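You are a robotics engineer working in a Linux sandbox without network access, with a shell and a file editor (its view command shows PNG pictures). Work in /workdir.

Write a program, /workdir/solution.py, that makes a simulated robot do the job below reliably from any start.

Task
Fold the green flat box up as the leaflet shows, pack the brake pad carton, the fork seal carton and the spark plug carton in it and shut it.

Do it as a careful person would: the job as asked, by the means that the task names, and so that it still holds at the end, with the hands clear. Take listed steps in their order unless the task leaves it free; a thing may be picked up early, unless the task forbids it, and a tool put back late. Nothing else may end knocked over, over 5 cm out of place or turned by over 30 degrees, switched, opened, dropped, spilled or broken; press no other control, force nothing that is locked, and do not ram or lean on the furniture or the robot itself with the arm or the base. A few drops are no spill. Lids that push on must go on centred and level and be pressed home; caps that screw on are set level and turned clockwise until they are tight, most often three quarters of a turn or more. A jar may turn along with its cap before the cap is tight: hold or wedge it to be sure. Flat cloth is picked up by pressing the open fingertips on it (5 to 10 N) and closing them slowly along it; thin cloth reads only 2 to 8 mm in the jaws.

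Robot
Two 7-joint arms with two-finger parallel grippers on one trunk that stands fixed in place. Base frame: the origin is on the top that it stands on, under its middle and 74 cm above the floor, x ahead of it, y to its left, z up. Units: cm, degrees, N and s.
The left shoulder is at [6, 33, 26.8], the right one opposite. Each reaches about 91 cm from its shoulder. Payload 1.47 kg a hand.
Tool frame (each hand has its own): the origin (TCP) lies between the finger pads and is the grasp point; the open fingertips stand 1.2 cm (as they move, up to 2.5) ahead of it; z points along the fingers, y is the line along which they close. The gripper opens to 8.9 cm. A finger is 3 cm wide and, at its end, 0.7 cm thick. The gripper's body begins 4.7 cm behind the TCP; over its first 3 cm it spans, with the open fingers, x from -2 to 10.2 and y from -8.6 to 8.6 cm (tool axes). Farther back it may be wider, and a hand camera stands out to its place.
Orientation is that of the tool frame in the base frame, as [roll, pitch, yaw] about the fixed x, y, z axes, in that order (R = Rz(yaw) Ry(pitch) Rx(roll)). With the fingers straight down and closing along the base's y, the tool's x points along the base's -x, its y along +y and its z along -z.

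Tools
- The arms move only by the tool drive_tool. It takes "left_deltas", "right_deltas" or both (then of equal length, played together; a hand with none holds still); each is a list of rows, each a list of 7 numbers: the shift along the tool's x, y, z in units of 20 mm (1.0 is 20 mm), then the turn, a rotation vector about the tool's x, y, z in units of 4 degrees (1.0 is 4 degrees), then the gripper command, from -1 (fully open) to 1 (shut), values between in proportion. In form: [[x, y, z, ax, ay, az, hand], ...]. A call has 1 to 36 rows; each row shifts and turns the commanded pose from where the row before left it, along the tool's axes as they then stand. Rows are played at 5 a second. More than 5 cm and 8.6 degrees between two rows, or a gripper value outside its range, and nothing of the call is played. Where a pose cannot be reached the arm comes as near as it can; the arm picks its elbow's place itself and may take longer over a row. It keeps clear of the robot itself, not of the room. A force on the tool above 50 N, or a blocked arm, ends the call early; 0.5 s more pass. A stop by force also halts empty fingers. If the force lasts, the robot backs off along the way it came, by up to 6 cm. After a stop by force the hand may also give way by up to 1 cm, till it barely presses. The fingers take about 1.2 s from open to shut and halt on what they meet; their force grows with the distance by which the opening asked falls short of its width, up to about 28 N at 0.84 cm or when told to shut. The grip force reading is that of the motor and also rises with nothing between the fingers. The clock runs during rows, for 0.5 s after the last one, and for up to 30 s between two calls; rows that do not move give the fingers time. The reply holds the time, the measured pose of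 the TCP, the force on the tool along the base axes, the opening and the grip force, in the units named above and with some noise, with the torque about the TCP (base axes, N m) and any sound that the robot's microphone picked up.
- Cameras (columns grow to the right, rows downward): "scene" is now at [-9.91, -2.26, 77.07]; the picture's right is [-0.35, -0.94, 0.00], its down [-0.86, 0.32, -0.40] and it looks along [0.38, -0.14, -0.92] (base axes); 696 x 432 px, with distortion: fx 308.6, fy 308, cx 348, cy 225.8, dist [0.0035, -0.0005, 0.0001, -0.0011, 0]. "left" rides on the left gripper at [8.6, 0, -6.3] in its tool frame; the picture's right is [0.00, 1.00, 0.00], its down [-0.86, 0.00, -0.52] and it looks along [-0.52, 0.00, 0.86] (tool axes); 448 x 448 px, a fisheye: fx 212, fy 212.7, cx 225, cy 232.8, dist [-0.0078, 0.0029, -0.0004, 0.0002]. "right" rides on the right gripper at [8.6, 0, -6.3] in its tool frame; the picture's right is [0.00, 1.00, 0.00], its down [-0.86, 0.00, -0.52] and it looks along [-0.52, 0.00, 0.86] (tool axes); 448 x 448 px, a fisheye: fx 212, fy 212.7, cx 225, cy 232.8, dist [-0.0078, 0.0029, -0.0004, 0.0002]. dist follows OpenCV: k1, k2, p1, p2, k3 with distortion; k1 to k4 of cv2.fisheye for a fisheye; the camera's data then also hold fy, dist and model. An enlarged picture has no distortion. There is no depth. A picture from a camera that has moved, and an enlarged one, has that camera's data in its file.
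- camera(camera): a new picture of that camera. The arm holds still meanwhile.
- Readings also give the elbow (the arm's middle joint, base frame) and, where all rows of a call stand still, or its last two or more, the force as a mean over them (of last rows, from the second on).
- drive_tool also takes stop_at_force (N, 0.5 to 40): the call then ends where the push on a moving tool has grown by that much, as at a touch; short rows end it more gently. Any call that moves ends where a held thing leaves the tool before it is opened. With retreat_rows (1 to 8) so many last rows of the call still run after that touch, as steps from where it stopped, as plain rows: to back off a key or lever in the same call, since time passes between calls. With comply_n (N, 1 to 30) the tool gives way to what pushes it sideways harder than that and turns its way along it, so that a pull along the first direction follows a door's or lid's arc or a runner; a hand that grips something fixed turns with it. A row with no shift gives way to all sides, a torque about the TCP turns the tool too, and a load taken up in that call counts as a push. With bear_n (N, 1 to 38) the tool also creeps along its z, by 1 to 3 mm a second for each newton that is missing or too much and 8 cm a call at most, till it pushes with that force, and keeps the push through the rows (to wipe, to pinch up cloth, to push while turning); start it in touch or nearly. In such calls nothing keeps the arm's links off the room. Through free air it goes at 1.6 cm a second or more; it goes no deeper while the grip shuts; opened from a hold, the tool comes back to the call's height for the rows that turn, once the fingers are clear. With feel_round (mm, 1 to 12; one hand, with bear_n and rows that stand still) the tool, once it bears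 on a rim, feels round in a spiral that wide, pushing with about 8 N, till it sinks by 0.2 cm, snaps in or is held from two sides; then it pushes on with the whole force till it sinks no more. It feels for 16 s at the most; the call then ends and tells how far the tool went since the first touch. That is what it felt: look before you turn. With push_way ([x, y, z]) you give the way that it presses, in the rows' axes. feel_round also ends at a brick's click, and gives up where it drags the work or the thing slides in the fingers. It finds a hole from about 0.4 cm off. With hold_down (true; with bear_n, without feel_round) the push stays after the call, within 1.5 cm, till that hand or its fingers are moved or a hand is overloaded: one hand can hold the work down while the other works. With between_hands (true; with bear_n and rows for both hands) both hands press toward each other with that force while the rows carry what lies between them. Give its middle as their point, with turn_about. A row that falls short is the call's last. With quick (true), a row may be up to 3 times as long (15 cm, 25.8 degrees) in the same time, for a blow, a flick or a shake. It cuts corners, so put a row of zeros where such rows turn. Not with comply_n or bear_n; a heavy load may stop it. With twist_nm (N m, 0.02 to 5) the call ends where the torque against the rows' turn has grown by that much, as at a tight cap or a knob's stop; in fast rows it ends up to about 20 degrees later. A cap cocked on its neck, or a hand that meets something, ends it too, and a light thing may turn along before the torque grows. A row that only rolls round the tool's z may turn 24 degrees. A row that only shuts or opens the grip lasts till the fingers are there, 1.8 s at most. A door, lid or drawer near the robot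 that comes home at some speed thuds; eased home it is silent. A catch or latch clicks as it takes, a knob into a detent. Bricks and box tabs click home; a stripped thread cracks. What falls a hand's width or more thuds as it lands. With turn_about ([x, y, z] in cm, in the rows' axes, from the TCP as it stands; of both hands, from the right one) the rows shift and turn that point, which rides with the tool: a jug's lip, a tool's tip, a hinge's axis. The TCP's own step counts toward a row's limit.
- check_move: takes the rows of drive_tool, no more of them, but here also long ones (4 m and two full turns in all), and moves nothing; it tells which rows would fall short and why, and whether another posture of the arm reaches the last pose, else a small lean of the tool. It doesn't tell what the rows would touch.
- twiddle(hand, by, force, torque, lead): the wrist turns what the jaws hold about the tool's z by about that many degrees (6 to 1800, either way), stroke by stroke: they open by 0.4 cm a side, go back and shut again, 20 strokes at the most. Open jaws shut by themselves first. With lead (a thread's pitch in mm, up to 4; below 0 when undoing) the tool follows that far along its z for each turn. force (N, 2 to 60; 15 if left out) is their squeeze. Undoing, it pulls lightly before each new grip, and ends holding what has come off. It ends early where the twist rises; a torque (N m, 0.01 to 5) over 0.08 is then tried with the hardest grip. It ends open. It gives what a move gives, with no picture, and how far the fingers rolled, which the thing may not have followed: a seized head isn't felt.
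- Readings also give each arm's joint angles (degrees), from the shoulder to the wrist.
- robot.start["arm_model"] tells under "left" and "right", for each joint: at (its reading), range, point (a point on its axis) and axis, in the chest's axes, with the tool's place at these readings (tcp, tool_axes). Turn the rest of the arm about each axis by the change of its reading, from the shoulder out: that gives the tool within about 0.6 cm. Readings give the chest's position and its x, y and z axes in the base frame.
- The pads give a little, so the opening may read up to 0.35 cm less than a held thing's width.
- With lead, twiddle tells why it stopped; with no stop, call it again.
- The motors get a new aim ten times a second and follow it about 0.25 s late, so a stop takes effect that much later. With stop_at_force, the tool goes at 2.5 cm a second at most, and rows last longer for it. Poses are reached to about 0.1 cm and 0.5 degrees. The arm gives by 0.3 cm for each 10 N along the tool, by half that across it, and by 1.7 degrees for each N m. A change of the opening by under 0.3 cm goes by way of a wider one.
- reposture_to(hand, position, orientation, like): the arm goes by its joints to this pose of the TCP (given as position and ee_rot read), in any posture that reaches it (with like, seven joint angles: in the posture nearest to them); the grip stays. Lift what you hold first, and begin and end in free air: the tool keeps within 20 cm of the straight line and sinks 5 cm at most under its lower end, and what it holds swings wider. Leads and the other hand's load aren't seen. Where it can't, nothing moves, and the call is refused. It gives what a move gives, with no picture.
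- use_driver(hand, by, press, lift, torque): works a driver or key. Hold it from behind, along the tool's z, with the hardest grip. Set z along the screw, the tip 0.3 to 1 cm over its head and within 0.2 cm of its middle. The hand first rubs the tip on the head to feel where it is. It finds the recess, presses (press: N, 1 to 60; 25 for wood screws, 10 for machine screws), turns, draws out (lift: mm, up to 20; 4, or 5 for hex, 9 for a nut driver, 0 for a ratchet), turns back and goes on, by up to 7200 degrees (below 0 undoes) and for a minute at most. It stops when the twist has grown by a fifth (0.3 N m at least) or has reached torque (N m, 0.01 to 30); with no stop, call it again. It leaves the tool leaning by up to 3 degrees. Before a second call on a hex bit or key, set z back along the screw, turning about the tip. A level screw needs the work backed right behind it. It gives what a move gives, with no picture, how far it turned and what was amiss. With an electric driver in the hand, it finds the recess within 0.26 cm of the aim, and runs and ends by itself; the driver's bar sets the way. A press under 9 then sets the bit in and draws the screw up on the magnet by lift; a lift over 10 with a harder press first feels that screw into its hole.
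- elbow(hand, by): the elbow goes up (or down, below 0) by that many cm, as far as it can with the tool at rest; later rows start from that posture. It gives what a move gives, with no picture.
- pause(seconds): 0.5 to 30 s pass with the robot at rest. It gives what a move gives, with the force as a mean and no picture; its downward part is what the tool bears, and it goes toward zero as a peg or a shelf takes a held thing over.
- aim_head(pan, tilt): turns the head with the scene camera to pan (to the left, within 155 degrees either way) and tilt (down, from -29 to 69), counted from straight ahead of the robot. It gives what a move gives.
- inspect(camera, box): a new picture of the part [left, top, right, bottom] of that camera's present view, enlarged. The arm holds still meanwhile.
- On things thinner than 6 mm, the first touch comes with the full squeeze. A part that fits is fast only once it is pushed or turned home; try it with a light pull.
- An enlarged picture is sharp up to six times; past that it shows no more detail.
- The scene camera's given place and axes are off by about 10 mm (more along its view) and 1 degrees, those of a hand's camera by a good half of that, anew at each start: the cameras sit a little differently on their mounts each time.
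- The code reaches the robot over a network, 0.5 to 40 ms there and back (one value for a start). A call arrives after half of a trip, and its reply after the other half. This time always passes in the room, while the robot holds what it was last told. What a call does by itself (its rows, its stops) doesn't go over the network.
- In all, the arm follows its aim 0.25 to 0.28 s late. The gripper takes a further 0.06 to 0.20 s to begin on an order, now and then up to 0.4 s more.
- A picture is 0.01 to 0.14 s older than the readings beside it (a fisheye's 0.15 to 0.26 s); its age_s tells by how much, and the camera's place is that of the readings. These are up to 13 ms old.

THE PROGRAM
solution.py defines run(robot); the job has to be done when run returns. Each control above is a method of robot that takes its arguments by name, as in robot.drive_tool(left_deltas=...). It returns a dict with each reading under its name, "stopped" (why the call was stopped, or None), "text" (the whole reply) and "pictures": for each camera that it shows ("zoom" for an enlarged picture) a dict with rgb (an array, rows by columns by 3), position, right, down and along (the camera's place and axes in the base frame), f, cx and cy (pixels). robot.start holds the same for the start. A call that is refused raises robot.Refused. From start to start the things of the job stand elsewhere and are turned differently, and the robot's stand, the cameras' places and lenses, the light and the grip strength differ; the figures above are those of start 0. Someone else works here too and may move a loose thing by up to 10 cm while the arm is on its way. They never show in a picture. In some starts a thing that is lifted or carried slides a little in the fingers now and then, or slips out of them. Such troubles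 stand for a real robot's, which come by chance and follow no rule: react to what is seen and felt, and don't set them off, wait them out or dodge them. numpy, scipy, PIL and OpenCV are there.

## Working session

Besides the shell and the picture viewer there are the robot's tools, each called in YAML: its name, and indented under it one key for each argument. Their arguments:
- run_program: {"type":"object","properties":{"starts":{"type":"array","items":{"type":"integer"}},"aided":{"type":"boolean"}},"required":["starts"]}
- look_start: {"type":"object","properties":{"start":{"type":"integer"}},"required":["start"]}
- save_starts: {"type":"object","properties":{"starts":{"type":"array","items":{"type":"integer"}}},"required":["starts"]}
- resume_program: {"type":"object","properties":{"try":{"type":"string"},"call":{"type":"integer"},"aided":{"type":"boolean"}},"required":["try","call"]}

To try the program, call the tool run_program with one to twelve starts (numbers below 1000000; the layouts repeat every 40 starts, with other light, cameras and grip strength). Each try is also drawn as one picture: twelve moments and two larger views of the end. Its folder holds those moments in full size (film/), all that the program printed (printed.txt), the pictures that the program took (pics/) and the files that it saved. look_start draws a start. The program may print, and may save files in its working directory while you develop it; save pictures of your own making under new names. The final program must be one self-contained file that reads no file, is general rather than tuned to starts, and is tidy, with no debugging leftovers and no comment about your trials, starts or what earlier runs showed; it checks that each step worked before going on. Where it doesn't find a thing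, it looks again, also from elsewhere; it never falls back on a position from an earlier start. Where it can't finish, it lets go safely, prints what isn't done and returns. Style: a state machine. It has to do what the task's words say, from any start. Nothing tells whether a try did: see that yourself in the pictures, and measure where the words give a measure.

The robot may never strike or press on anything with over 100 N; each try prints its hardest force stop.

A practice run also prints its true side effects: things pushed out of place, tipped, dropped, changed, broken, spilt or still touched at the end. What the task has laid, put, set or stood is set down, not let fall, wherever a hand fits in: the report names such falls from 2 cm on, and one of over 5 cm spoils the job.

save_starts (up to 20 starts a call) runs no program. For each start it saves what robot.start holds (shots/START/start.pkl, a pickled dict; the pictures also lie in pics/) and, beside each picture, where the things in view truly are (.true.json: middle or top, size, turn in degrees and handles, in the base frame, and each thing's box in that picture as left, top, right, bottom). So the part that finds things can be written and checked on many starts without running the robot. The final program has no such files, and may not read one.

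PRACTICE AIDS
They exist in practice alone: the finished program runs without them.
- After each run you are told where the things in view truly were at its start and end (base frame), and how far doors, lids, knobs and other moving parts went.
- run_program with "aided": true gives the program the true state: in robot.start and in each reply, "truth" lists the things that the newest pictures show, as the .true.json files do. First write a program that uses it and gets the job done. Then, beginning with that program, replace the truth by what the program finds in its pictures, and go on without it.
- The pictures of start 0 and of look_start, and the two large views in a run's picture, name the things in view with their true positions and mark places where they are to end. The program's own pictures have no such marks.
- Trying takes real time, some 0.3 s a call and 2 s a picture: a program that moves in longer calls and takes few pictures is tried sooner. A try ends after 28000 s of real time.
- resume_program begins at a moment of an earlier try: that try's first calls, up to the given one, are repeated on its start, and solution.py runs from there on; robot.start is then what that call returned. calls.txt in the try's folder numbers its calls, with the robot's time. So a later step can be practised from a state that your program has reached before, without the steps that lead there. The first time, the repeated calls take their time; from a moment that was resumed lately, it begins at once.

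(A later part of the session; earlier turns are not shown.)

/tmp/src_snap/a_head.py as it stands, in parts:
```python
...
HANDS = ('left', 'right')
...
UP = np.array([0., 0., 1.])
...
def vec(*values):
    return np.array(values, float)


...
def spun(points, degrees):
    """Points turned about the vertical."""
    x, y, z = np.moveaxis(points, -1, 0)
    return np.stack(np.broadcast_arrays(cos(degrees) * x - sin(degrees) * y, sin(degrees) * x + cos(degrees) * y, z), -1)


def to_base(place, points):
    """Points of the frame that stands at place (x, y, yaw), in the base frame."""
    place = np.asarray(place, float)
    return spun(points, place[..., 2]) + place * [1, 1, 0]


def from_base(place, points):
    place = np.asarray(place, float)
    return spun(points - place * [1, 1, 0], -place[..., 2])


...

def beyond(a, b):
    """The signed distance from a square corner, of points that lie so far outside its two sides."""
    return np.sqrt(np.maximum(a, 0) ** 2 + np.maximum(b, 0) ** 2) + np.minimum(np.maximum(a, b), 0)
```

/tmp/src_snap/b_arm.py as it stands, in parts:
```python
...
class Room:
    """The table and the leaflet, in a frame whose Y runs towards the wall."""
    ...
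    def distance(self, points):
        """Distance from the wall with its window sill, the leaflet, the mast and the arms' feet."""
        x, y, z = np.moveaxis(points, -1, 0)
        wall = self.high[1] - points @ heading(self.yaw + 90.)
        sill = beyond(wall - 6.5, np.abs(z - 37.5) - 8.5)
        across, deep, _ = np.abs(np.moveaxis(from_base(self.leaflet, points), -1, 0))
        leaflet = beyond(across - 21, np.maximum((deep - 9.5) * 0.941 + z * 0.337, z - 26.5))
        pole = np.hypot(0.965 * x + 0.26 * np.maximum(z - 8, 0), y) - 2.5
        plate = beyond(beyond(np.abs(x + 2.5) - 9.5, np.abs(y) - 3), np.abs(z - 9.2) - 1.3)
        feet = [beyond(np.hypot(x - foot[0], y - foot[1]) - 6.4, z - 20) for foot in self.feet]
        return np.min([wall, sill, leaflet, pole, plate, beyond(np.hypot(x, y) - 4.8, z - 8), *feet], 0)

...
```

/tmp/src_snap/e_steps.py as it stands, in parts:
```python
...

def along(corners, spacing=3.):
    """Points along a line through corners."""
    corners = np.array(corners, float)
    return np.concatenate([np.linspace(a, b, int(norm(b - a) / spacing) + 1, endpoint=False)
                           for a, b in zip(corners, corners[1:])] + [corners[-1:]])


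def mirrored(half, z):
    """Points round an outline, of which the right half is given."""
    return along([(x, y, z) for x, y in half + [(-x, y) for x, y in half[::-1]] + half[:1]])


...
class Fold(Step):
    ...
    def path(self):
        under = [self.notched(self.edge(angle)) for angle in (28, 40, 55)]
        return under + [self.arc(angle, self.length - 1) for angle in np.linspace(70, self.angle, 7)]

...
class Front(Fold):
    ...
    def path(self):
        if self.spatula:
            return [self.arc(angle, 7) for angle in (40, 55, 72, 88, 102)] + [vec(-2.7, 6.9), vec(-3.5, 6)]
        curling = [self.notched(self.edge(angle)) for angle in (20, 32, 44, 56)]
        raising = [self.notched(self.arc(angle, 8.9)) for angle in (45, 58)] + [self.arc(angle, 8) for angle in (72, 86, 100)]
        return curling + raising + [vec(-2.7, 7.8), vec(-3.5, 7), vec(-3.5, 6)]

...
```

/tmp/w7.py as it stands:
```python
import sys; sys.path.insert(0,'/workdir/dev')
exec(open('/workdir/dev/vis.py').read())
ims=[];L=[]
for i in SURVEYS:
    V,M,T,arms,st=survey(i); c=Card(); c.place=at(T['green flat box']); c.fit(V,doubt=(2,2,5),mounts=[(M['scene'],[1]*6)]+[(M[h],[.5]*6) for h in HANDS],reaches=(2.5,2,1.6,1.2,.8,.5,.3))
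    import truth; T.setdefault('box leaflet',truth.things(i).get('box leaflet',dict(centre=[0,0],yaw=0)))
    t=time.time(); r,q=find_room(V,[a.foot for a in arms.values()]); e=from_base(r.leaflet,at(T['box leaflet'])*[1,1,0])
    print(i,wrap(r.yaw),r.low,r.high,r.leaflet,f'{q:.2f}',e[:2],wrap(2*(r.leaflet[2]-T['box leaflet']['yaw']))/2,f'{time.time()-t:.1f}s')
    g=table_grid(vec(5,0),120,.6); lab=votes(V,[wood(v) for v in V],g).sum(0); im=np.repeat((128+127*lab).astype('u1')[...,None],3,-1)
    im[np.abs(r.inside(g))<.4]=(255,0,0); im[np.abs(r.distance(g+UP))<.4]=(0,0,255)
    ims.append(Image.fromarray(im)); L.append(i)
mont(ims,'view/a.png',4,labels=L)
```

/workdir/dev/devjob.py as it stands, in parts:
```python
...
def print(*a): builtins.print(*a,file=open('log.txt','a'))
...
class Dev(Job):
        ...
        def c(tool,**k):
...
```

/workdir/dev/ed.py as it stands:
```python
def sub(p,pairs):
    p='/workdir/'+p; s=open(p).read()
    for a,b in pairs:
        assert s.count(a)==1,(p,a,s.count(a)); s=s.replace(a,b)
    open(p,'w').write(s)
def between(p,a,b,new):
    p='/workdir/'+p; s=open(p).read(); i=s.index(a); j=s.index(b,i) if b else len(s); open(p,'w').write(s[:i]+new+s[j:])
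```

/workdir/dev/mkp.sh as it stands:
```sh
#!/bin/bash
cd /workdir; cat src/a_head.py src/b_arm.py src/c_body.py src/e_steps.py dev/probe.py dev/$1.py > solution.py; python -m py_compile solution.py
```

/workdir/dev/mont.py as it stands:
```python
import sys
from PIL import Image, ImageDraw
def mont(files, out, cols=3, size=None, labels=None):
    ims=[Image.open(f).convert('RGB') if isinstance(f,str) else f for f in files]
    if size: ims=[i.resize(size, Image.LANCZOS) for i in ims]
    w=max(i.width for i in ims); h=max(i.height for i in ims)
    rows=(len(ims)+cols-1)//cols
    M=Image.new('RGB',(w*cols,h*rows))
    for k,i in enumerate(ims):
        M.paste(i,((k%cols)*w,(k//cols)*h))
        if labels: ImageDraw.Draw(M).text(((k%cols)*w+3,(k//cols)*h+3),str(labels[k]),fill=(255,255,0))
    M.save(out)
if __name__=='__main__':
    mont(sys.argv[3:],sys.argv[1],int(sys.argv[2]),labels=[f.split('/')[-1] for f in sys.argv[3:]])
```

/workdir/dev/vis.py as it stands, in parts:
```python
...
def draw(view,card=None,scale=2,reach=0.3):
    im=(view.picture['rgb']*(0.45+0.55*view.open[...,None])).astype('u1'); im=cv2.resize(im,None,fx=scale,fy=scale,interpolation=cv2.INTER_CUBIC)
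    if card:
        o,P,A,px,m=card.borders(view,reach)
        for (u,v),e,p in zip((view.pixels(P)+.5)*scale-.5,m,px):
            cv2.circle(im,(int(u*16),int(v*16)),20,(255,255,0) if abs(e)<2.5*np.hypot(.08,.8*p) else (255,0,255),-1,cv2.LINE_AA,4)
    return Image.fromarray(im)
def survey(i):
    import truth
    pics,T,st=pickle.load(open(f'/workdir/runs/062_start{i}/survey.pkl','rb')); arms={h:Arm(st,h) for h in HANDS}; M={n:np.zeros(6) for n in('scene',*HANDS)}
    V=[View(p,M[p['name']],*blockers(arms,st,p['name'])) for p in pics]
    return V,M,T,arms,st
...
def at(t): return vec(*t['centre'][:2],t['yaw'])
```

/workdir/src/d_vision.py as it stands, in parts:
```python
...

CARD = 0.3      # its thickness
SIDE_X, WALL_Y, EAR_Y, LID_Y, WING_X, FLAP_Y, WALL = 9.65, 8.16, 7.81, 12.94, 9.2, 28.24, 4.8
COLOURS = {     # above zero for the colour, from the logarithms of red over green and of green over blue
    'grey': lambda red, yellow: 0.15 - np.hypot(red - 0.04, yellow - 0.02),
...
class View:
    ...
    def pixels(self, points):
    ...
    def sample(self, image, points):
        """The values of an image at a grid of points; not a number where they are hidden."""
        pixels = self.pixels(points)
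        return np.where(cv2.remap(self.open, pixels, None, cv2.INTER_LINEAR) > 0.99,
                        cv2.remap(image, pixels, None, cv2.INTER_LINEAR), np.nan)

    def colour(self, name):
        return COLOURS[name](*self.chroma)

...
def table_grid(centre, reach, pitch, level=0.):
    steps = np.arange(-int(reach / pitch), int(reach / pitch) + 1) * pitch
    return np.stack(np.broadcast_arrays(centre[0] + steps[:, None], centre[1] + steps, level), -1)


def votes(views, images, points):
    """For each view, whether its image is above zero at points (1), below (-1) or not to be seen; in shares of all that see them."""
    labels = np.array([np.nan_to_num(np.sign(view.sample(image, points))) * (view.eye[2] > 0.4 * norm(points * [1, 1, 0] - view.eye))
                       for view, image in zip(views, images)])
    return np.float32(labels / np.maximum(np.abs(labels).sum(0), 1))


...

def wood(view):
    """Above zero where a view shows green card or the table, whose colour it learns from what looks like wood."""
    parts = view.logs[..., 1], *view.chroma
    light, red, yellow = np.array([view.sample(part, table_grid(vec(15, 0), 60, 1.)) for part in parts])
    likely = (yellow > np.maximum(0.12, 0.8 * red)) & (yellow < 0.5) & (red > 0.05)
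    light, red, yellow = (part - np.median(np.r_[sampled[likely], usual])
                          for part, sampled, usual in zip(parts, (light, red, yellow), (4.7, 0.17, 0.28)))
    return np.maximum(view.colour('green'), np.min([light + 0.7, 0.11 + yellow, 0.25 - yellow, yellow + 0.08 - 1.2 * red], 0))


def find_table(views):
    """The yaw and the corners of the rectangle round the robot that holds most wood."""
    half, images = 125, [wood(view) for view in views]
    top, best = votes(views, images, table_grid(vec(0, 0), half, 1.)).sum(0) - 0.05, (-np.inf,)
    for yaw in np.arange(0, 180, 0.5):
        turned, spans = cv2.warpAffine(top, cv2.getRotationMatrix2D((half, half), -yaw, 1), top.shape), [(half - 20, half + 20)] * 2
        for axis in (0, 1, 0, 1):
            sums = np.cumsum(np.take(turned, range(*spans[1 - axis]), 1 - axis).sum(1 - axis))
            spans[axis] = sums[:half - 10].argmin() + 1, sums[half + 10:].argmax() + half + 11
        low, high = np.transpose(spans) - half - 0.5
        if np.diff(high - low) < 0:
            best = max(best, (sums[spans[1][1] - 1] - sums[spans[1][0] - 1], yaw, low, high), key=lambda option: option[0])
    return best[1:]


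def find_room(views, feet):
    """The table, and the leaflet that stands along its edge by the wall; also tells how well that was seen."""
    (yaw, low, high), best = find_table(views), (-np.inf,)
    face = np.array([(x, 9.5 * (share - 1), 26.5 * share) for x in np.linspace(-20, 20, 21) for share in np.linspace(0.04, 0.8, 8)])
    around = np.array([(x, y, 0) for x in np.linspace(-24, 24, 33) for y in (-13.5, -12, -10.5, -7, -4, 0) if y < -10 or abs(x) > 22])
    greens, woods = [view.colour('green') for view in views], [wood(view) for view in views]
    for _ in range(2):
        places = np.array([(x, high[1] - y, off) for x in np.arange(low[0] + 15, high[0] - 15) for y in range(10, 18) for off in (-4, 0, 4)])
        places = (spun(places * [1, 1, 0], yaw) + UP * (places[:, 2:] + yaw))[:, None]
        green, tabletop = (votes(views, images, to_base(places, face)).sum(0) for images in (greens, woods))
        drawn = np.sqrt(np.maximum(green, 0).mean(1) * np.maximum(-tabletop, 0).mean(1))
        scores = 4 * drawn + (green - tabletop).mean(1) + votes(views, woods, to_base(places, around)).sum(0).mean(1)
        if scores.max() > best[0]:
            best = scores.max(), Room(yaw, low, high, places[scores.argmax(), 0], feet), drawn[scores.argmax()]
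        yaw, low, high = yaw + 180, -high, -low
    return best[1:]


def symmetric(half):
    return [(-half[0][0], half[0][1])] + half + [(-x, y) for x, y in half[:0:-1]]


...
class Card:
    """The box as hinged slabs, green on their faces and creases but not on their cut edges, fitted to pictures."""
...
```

View /workdir/view/a.png

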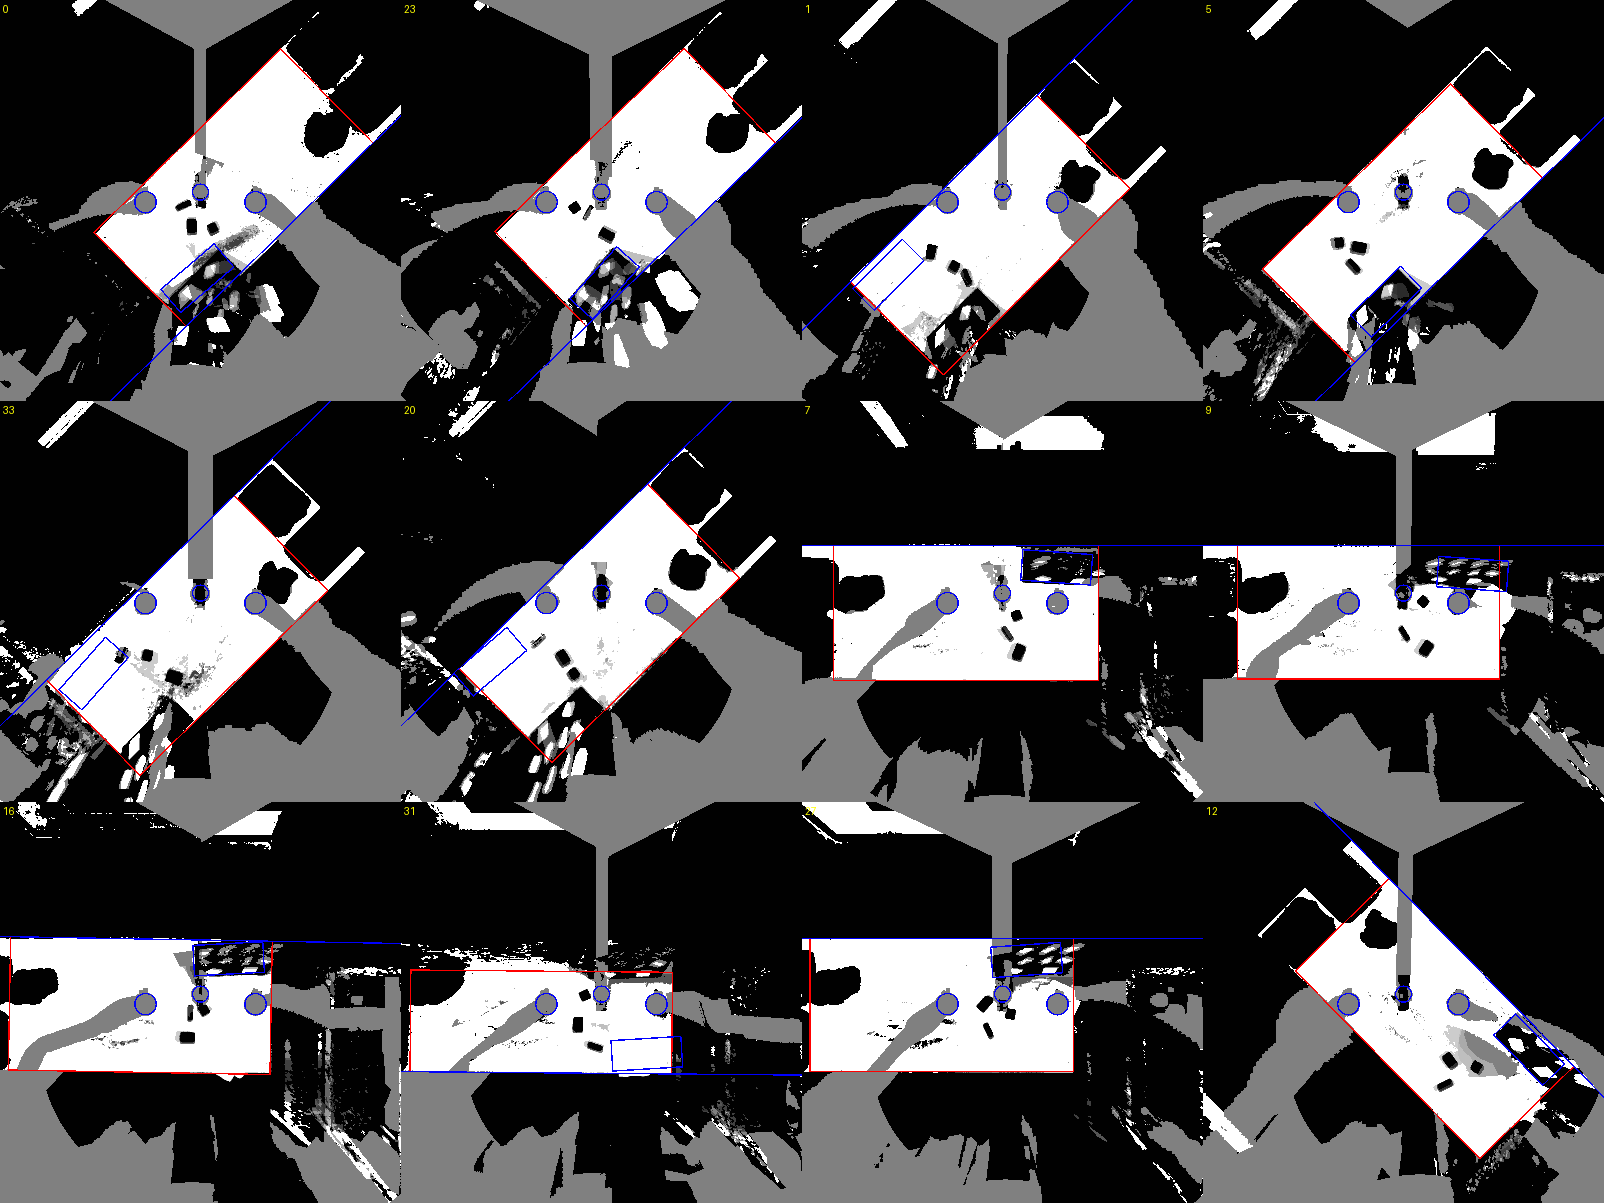

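```bash
cd /workdir; cat > /tmp/w8.py <<'EOF'
import sys; sys.path.insert(0,'/workdir/dev')
exec(open('/workdir/dev/vis.py').read())
ims=[]
for i,ks in ((31,(3,5)),(0,(0,2)),(33,(4,2))):
    V,M,T,arms,st=survey(i)
    for k in ks: ims.append(draw(V[k],scale=1))
    if i==31:
        for x in (-5,-12,-18,-24,-30,-36): print(x,[np.nanmedian(V[3].sample(p,table_grid(vec(x,-45),2,1.))).round(2) for p in (V[3].logs[...,1],*V[3].chroma)])
mont(ims,'view/a.png',3)
EOF
python /tmp/w8.py
```

```text
-5 [np.float32(4.28), np.float32(0.23), np.float32(0.32)]
-12 [np.float32(4.01), np.float32(0.24), np.float32(0.31)]
-18 [np.float32(3.71), np.float32(0.25), np.float32(0.31)]
-24 [np.float32(3.66), np.float32(0.25), np.float32(0.31)]
-30 [np.float32(3.55), np.float32(0.26), np.float32(0.31)]
-36 [np.float32(4.2), np.float32(0.1), np.float32(0.04)]
```

View /workdir/view/a.png

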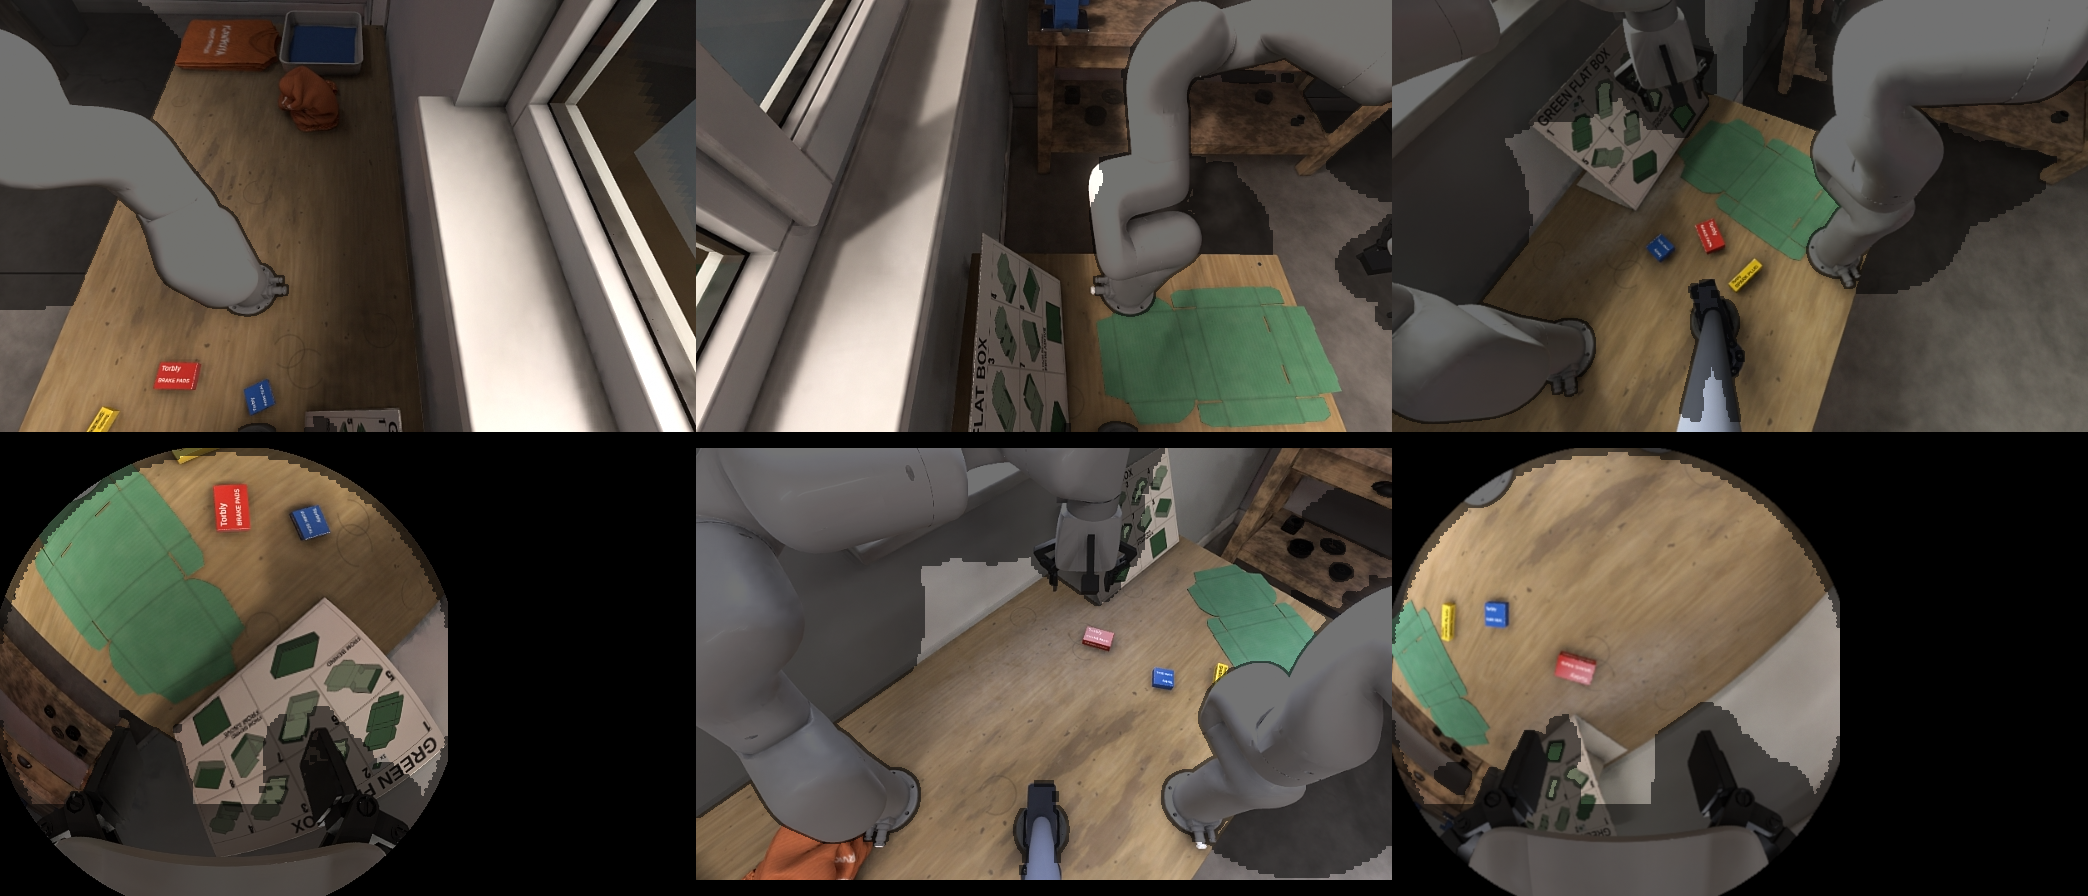

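```bash
cd /workdir; python - <<'EOF'
import sys; sys.path.insert(0,'dev')
from ed import *
f='src/d_vision.py'
between(f,"def wood(view)","def find_table",'''def wood(view):
    """Above zero where a view shows the table, whose colour it learns from what looks like wood."""
    red, yellow = (view.sample(part, table_grid(vec(15, 0), 60, 1.)) for part in view.chroma)
    likely = (yellow > np.maximum(0.12, 0.8 * red)) & (yellow < 0.5) & (red > 0.05)
    red, yellow = view.chroma[0] - np.median(np.r_[red[likely], 0.17]), view.chroma[1] - np.median(np.r_[yellow[likely], 0.28])
    return np.min([0.11 + yellow, 0.25 - yellow, 0.13 + red, yellow + 0.075 - 1.2 * red], 0)


''')
sub(f,[("    half, images = 125, [wood(view) for view in views]","    half, images = 125, [np.maximum(wood(view), view.colour('green')) for view in views]")])
between(f,"def find_room(","def symmetric(",'''def find_room(views, feet, card):
    """The table, and the leaflet that stands along its edge by the wall; also tells how much of its drawings was seen."""
    (yaw, low, high), best = find_table(views), (-np.inf,)
    face = np.array([(x, 9.5 * (share - 1), 26.5 * share) for x in np.linspace(-20.5, 20.5, 28) for share in (0.02, 0.1, 0.2, 0.3, 0.45, 0.6)])
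    around = np.array([(x, y, 0) for x in np.linspace(-24, 24, 49) for y in (-12, -11, -10, -8, -6, -4, -2) if y < -9 or abs(x) > 21])
    greens, woods = [view.colour('green') for view in views], [wood(view) for view in views]
    blank = to_base(card.place, card.marks[::16])
    for _ in range(2):
        places = np.array([(x, high[1] - y, off) for x in np.arange(low[0] + 15, high[0] - 12) for y in range(10, 17) for off in (-3, 0, 3)])
        places = (spun(places * [1, 1, 0], yaw) + UP * (places[:, 2:] + yaw))[:, None]
        places = places[(np.abs(from_base(places, blank)) > [19, 6, 9]).any(2).all(1)]
        green, table = (votes(views, images, to_base(places, face)).sum(0) for images in (greens, woods))
        beside = np.maximum(*(votes(views, images, to_base(places, around)).sum(0) for images in (greens, woods)))
        drawn = np.maximum(green, 0).mean(1)
        scores = 5 * np.minimum(drawn, 0.2) - 3 * np.maximum(table, 0).mean(1) + beside.mean(1)
        if scores.max() > best[0]:
            best = scores.max(), Room(yaw, low, high, places[scores.argmax(), 0], feet), drawn[scores.argmax()]
        yaw, low, high = yaw + 180, -high, -low
    return best[1:]


''')
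EOF
sed -i 's/arms.values()\]); e=/arms.values()],c); e=/' /tmp/w7.py
export OMP_NUM_THREADS=1 OPENBLAS_NUM_THREADS=1; python /tmp/w7.py
```

```text
0 -45.5 [-95.5 -27.5] [62.5 51.5] [ 50.23   2.39 314.5 ] 0.16 [3.68 4.47] -0.5 4.6s
23 -46.0 [-95.5 -27.5] [62.5 51.5] [ 55.88   0.44 317.  ] 0.21 [-0.46 -0.21] -2.0 4.3s
1 -45.0 [-55.5 -26.5] [102.5  52.5] [ 77.78 -21.92 315.  ] 0.15 [ 1.98 -0.11] 0.0 4.6s
5 -45.5 [-65.5 -26.5] [92.5 52.5] [ 64.27  -9.05 314.5 ] 0.17 [3.87 0.72] -0.5 5.0s
33 -45.5 [-55.5 -27.5] [103.5  52.5] [ 80.42 -22.62 317.5 ] 0.20 [-74.57 -37.65] -42.5 4.7s
20 -45.5 [-65.5 -27.5] [93.5 52.5] [ 74.8  -18.33 311.5 ] 0.21 [-63.29 -43.87] -48.5 4.9s
7 90.0 [-101.5  -52.5] [57.5 28.5] [-15.5  32.5  90. ] 0.17 [-32.5 -15.5] -90.0 5.2s
9 90.0 [-99.5 -51.5] [57.5 28.5] [-15.5  30.5  90. ] 0.19 [-30.5 -15.5] -90.0 4.6s
16 90.0 [-114.5  -46.5] [42.5 33.5] [-20.5  14.5  93. ] 0.17 [-15.55 -19.71] -87.0 4.3s
31 90.0 [-115.5  -47.5] [42.5 32.5] [-19.5  13.5  93. ] 0.19 [-14.5  -18.77] -87.0 4.7s
27 90.0 [-115.5  -46.5] [43.5 33.5] [-21.5  16.5  90. ] 0.20 [-16.5 -21.5] -90.0 4.7s
12 45.0 [-55.5 -36.5] [102.5  42.5] [33.23 76.37 48.  ] 0.17 [0.31 0.46] 2.0 4.6s
```

View /workdir/view/a.png

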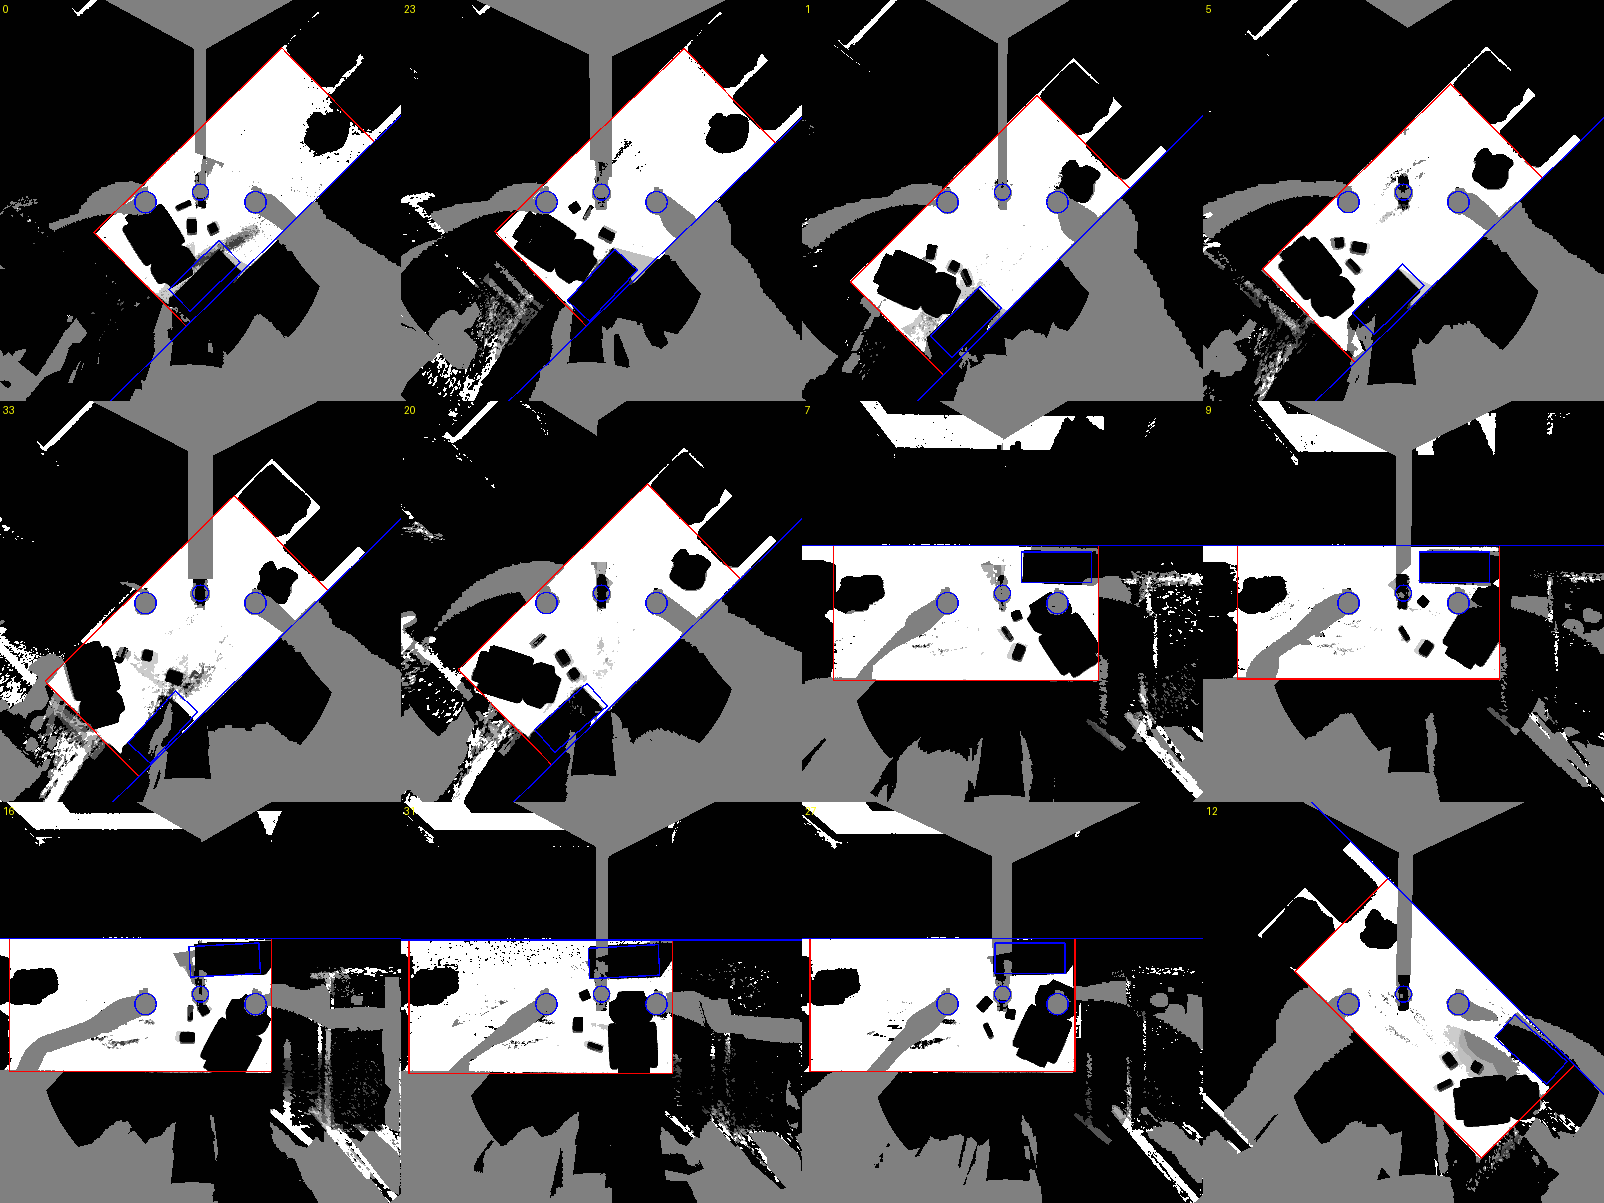

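```bash
cd /workdir; cat > /tmp/w8.py <<'EOF'
import sys; sys.path.insert(0,'/workdir/dev')
exec(open('/workdir/dev/vis.py').read())
ims=[]
for i,ks in ((0,(0,2)),(5,(4,2))):
    V,M,T,arms,st=survey(i); c=Card(); c.place=at(T['green flat box']); c.fit(V,doubt=(2,2,5),mounts=[(M['scene'],[1]*6)]+[(M[h],[.5]*6) for h in HANDS],reaches=(2.5,2,1.6,1.2,.8,.5,.3)); print(T['box leaflet'],M)
    for k in ks:
        v=V[k]; im=np.array(draw(v,scale=2)); lab=cv2.resize((wood(v)>0).astype('u1'),None,fx=2,fy=2); im[cv2.morphologyEx(lab,cv2.MORPH_GRADIENT,np.ones((2,2)))>0]=(0,255,255)
        C=np.array([(-21,-9.5,0),(21,-9.5,0),(21,0,26.5),(-21,0,26.5),(-21,-9.5,0),(-21,9.5,0),(-21,0,26.5)]); P=np.concatenate([np.linspace(a,b,30) for a,b in zip(C,C[1:])])
        for u in v.pixels(to_base(at(T['box leaflet']),P))*2: cv2.circle(im,(int(u[0]),int(u[1])),2,(255,0,0),-1)
        ims.append(Image.fromarray(im[:864,200:1096] if not v.fisheye else im[:864]))
mont(ims,'view/a.png',2)
EOF
python /tmp/w8.py
```

```text
{'name': 'box leaflet', 'centre': [56.0, 2.9, 13.3], 'size': [42.0, 19.3, 26.5], 'yaw': -45.0, 'tilt': 0, 'foot_top_z': [0.0, 26.5]} {'scene': array([ 0.07,  0.47,  3.27, -0.26, -0.19, -0.24]), 'left': array([ 0.3 , -0.02,  0.25,  0.18, -0.08,  0.26]), 'right': array([-0.35,  0.31, -0.1 , -0.33, -0.01, -0.04])}
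{'name': 'box leaflet', 'centre': [67.5, -11.3, 13.3], 'size': [42.0, 19.3, 26.5], 'yaw': -45.0, 'tilt': 0, 'foot_top_z': [0.0, 26.5]} {'scene': array([ 0.16,  0.15, -1.18, -0.16,  0.44,  0.12]), 'left': array([ 0.13,  0.27,  0.13, -0.38,  0.11, -0.13]), 'right': array([ 0.14,  0.09, -0.63, -0.09,  0.01,  0.07])}
```

View /workdir/view/a.png

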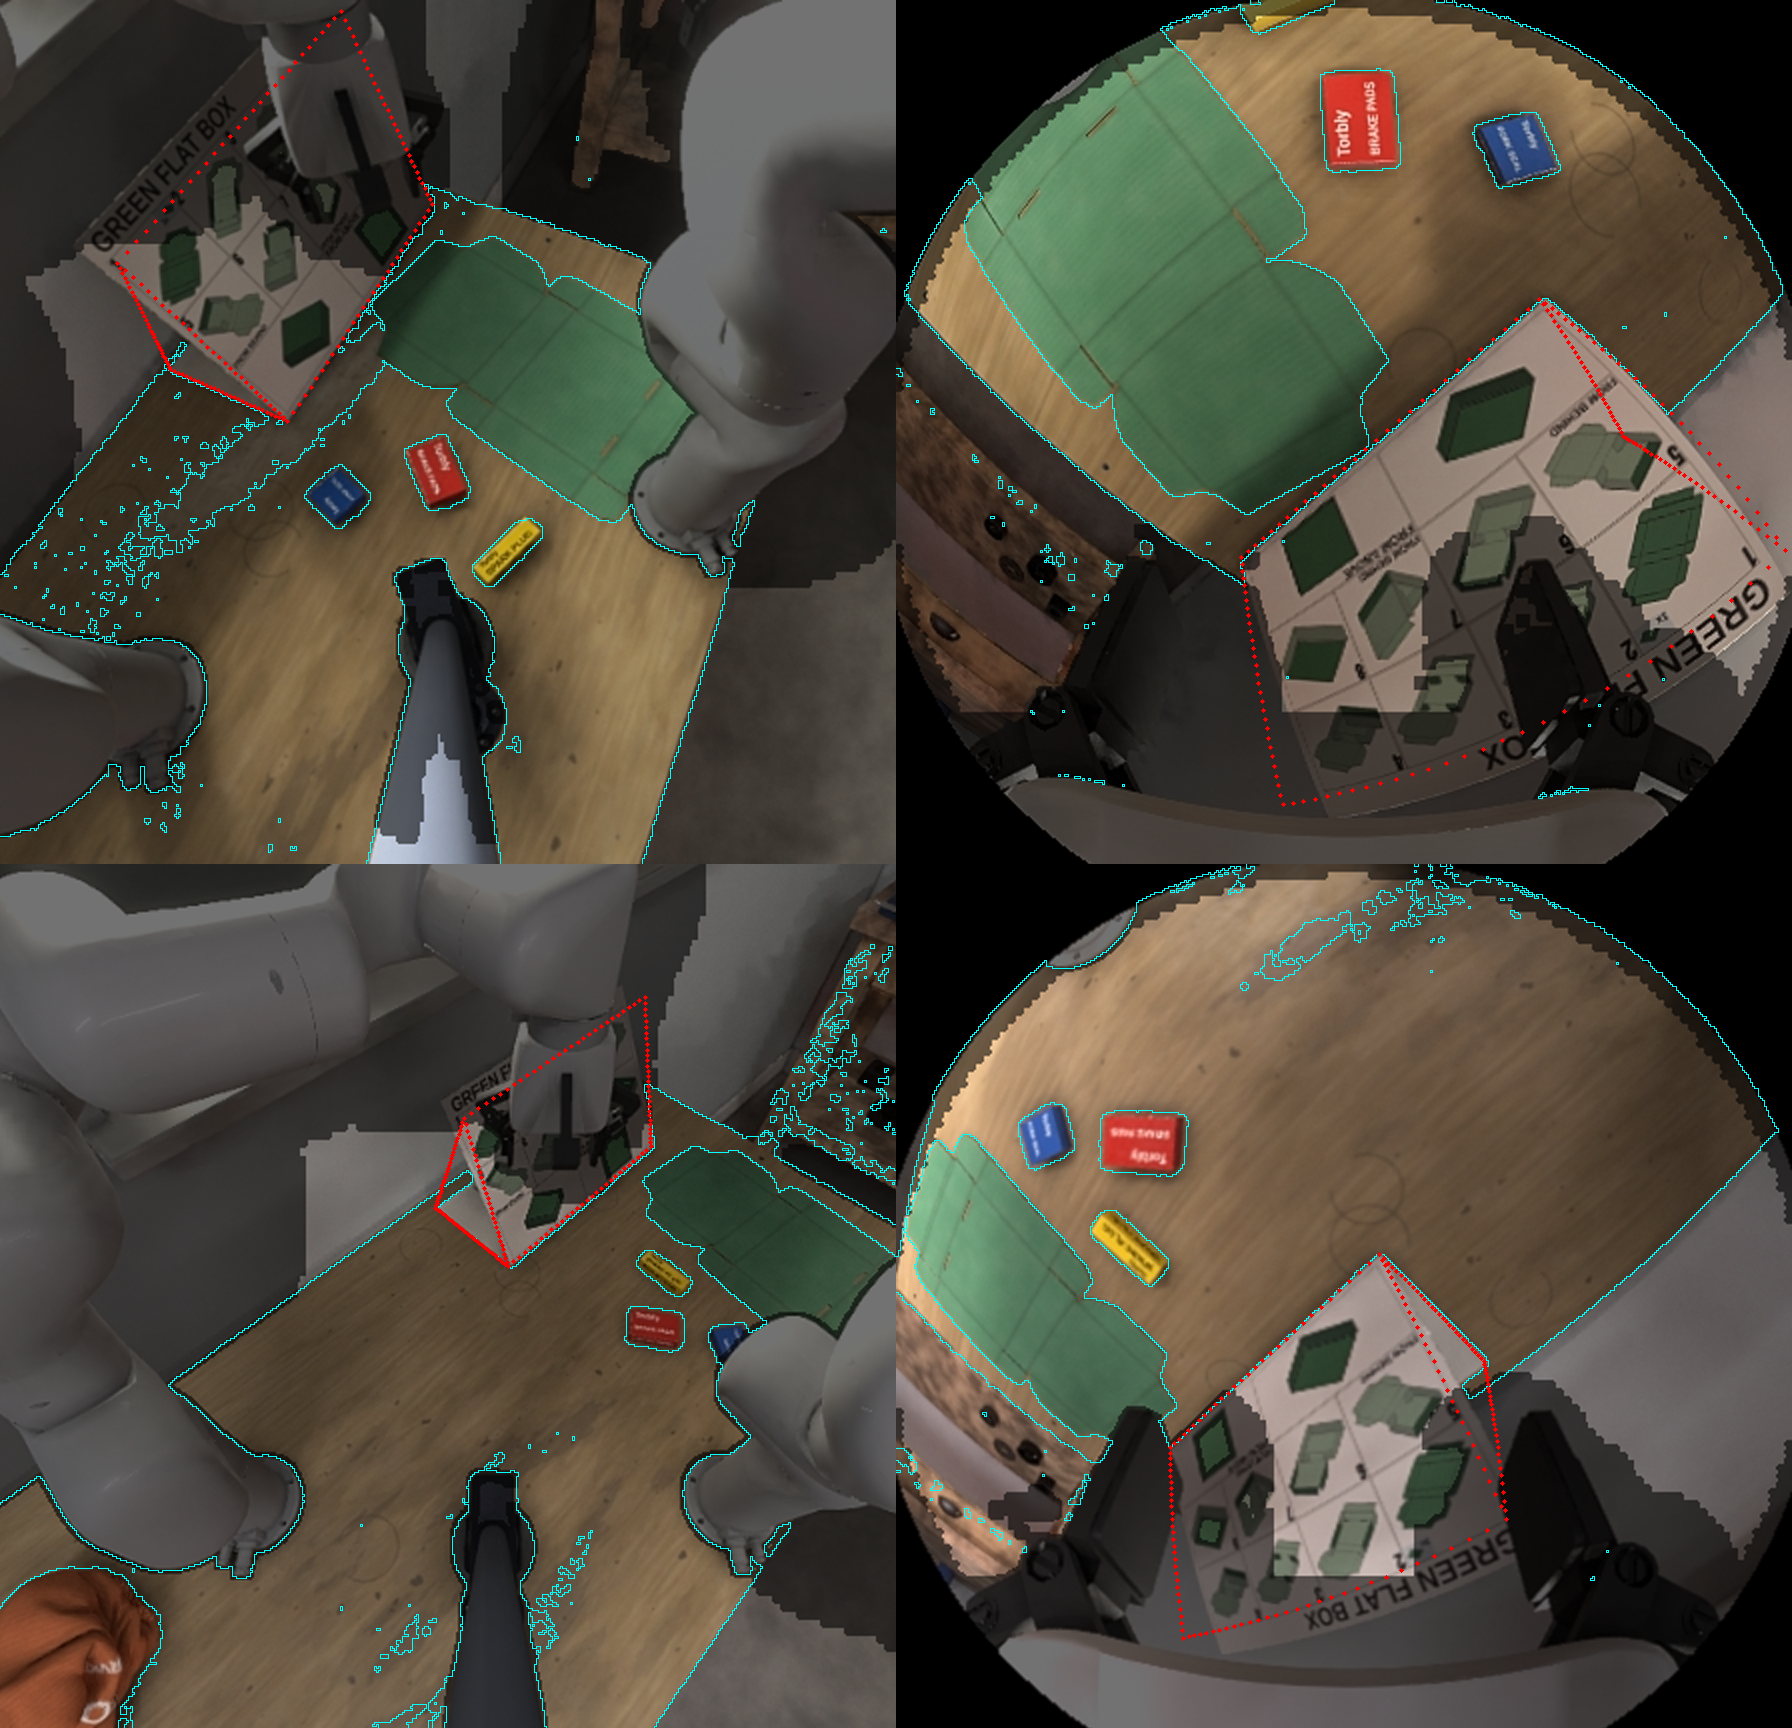

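```bash
cd /workdir; python - <<'EOF'
import sys; sys.path.insert(0,'dev')
from ed import *
f='src/d_vision.py'
between(f,"def find_room(","def symmetric(",'''def find_room(views, feet, card):
    """The table, and the leaflet that stands along its edge by the wall; also tells how much of its drawings was seen."""
    def shown(images, points):
        return np.maximum(votes(views, images, to_base(places, points)).max(0), 0).astype(bool).mean(1)
    (yaw, low, high), best = find_table(views), (-np.inf,)
    face = np.array([(x, 13.5 * share - 9.6, 26.5 * share) for x in np.linspace(-19, 19, 20) for share in np.linspace(0.1, 0.7, 7)])
    under, around = (np.concatenate([along([(-21 - out, 2, 0), (-21 - out, -9.6 - out, 0), (21 + out, -9.6 - out, 0), (21 + out, 2, 0)], 2)
                                     for out in outs]) for outs in ((-0.4, -1.4, -2.4), (0.4, 1.4, 2.4)))
    greens, woods = [view.colour('green') for view in views], [wood(view) for view in views]
    blank = to_base(card.place, card.marks[::16])
    for _ in range(2):
        places = np.array([(x, high[1] - y, off) for x in np.arange(low[0] + 15, high[0] - 12) for y in range(10, 16) for off in (-3, 0, 3)])
        places = (spun(places * [1, 1, 0], yaw) + UP * (places[:, 2:] + yaw))[:, None]
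        places = places[(np.abs(from_base(places, blank)) > [19, 6, 9]).any(2).all(1)]
        drawn = shown(greens, face)
        scores = 5 * np.minimum(drawn, 0.15) + shown(np.vectorize(np.maximum, otypes=[object])(woods, greens), around) - 1.5 * shown(woods, under)
        if scores.max() > best[0]:
            best = scores.max(), Room(yaw, low, high, places[scores.argmax(), 0], feet), drawn[scores.argmax()]
        yaw, low, high = yaw + 180, -high, -low
    return best[1:]


'''.replace("np.vectorize(np.maximum, otypes=[object])(woods, greens)","list(map(np.maximum, woods, greens))"))
t=open('src/e_steps.py').read()
a=t.index('def along('); b=t.index('def mirrored(')
fn=t[a:b]; t=t[:a]+t[b:]
t=t.replace("CARD = 0.3\n","").replace("SIDE_X, WALL_Y, EAR_Y, LID_Y, WING_X, FLAP_Y, WALL = 9.65, 8.16, 7.81, 12.94, 9.2, 28.24, 4.8\n","")
open('src/e_steps.py','w').write(t)
sub('src/a_head.py',[("def beyond(",fn+"def beyond(")])
sub('src/b_arm.py',[("""        across, deep, _ = np.abs(np.moveaxis(from_base(self.leaflet, points), -1, 0))
        leaflet = beyond(across - 21, np.maximum((deep - 9.5) * 0.941 + z * 0.337, z - 26.5))
""","""        across, deep, _ = np.moveaxis(from_base(self.leaflet, points), -1, 0)
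        leaflet = beyond(np.abs(across) - 21, np.maximum(0.45 * z - 0.89 * (deep + 9.6), z - 26.5))
""")])
EOF
export OMP_NUM_THREADS=1 OPENBLAS_NUM_THREADS=1; python /tmp/w7.py
```

```text
0 -45.5 [-95.5 -27.5] [62.5 51.5] [ 55.88   2.34 317.5 ] 0.22 [-0.29  0.49] 2.5 2.2s
23 -46.0 [-95.5 -27.5] [62.5 51.5] [ 55.88   0.44 317.  ] 0.30 [-0.46 -0.21] -2.0 2.1s
1 -45.0 [-55.5 -26.5] [102.5  52.5] [ 79.2  -23.33 315.  ] 0.14 [-0.02 -0.11] 0.0 2.1s
5 -45.5 [-65.5 -26.5] [92.5 52.5] [ 67.79 -11.2  314.5 ] 0.17 [-0.13 -0.28] -0.5 2.1s
33 -45.5 [-55.5 -27.5] [103.5  52.5] [ 84.63 -25.49 314.5 ] 0.21 [-77.5 -42.5] -45.5 1.9s
20 -45.5 [-65.5 -27.5] [93.5 52.5] [ 77.6  -21.18 314.5 ] 0.27 [-69.5 -40.5] -45.5 2.1s
7 90.0 [-101.5  -52.5] [57.5 28.5] [-15.5  33.5  87. ] 0.16 [-32.64 -17.23] 87.0 2.2s
9 90.0 [-99.5 -51.5] [57.5 28.5] [-15.5  30.5  90. ] 0.20 [-30.5 -15.5] -90.0 2.1s
16 90.0 [-114.5  -46.5] [42.5 33.5] [-20.5  17.5  93. ] 0.18 [-18.55 -19.56] -87.0 2.2s
31 90.0 [-115.5  -47.5] [42.5 32.5] [-19.5  14.5  90. ] 0.15 [-14.5 -19.5] -90.0 2.4s
27 90.0 [-115.5  -46.5] [43.5 33.5] [-21.5  15.5  90. ] 0.19 [-15.5 -21.5] -90.0 2.3s
12 45.0 [-55.5 -36.5] [102.5  42.5] [33.23 76.37 48.  ] 0.18 [0.31 0.46] 2.0 2.3s
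```

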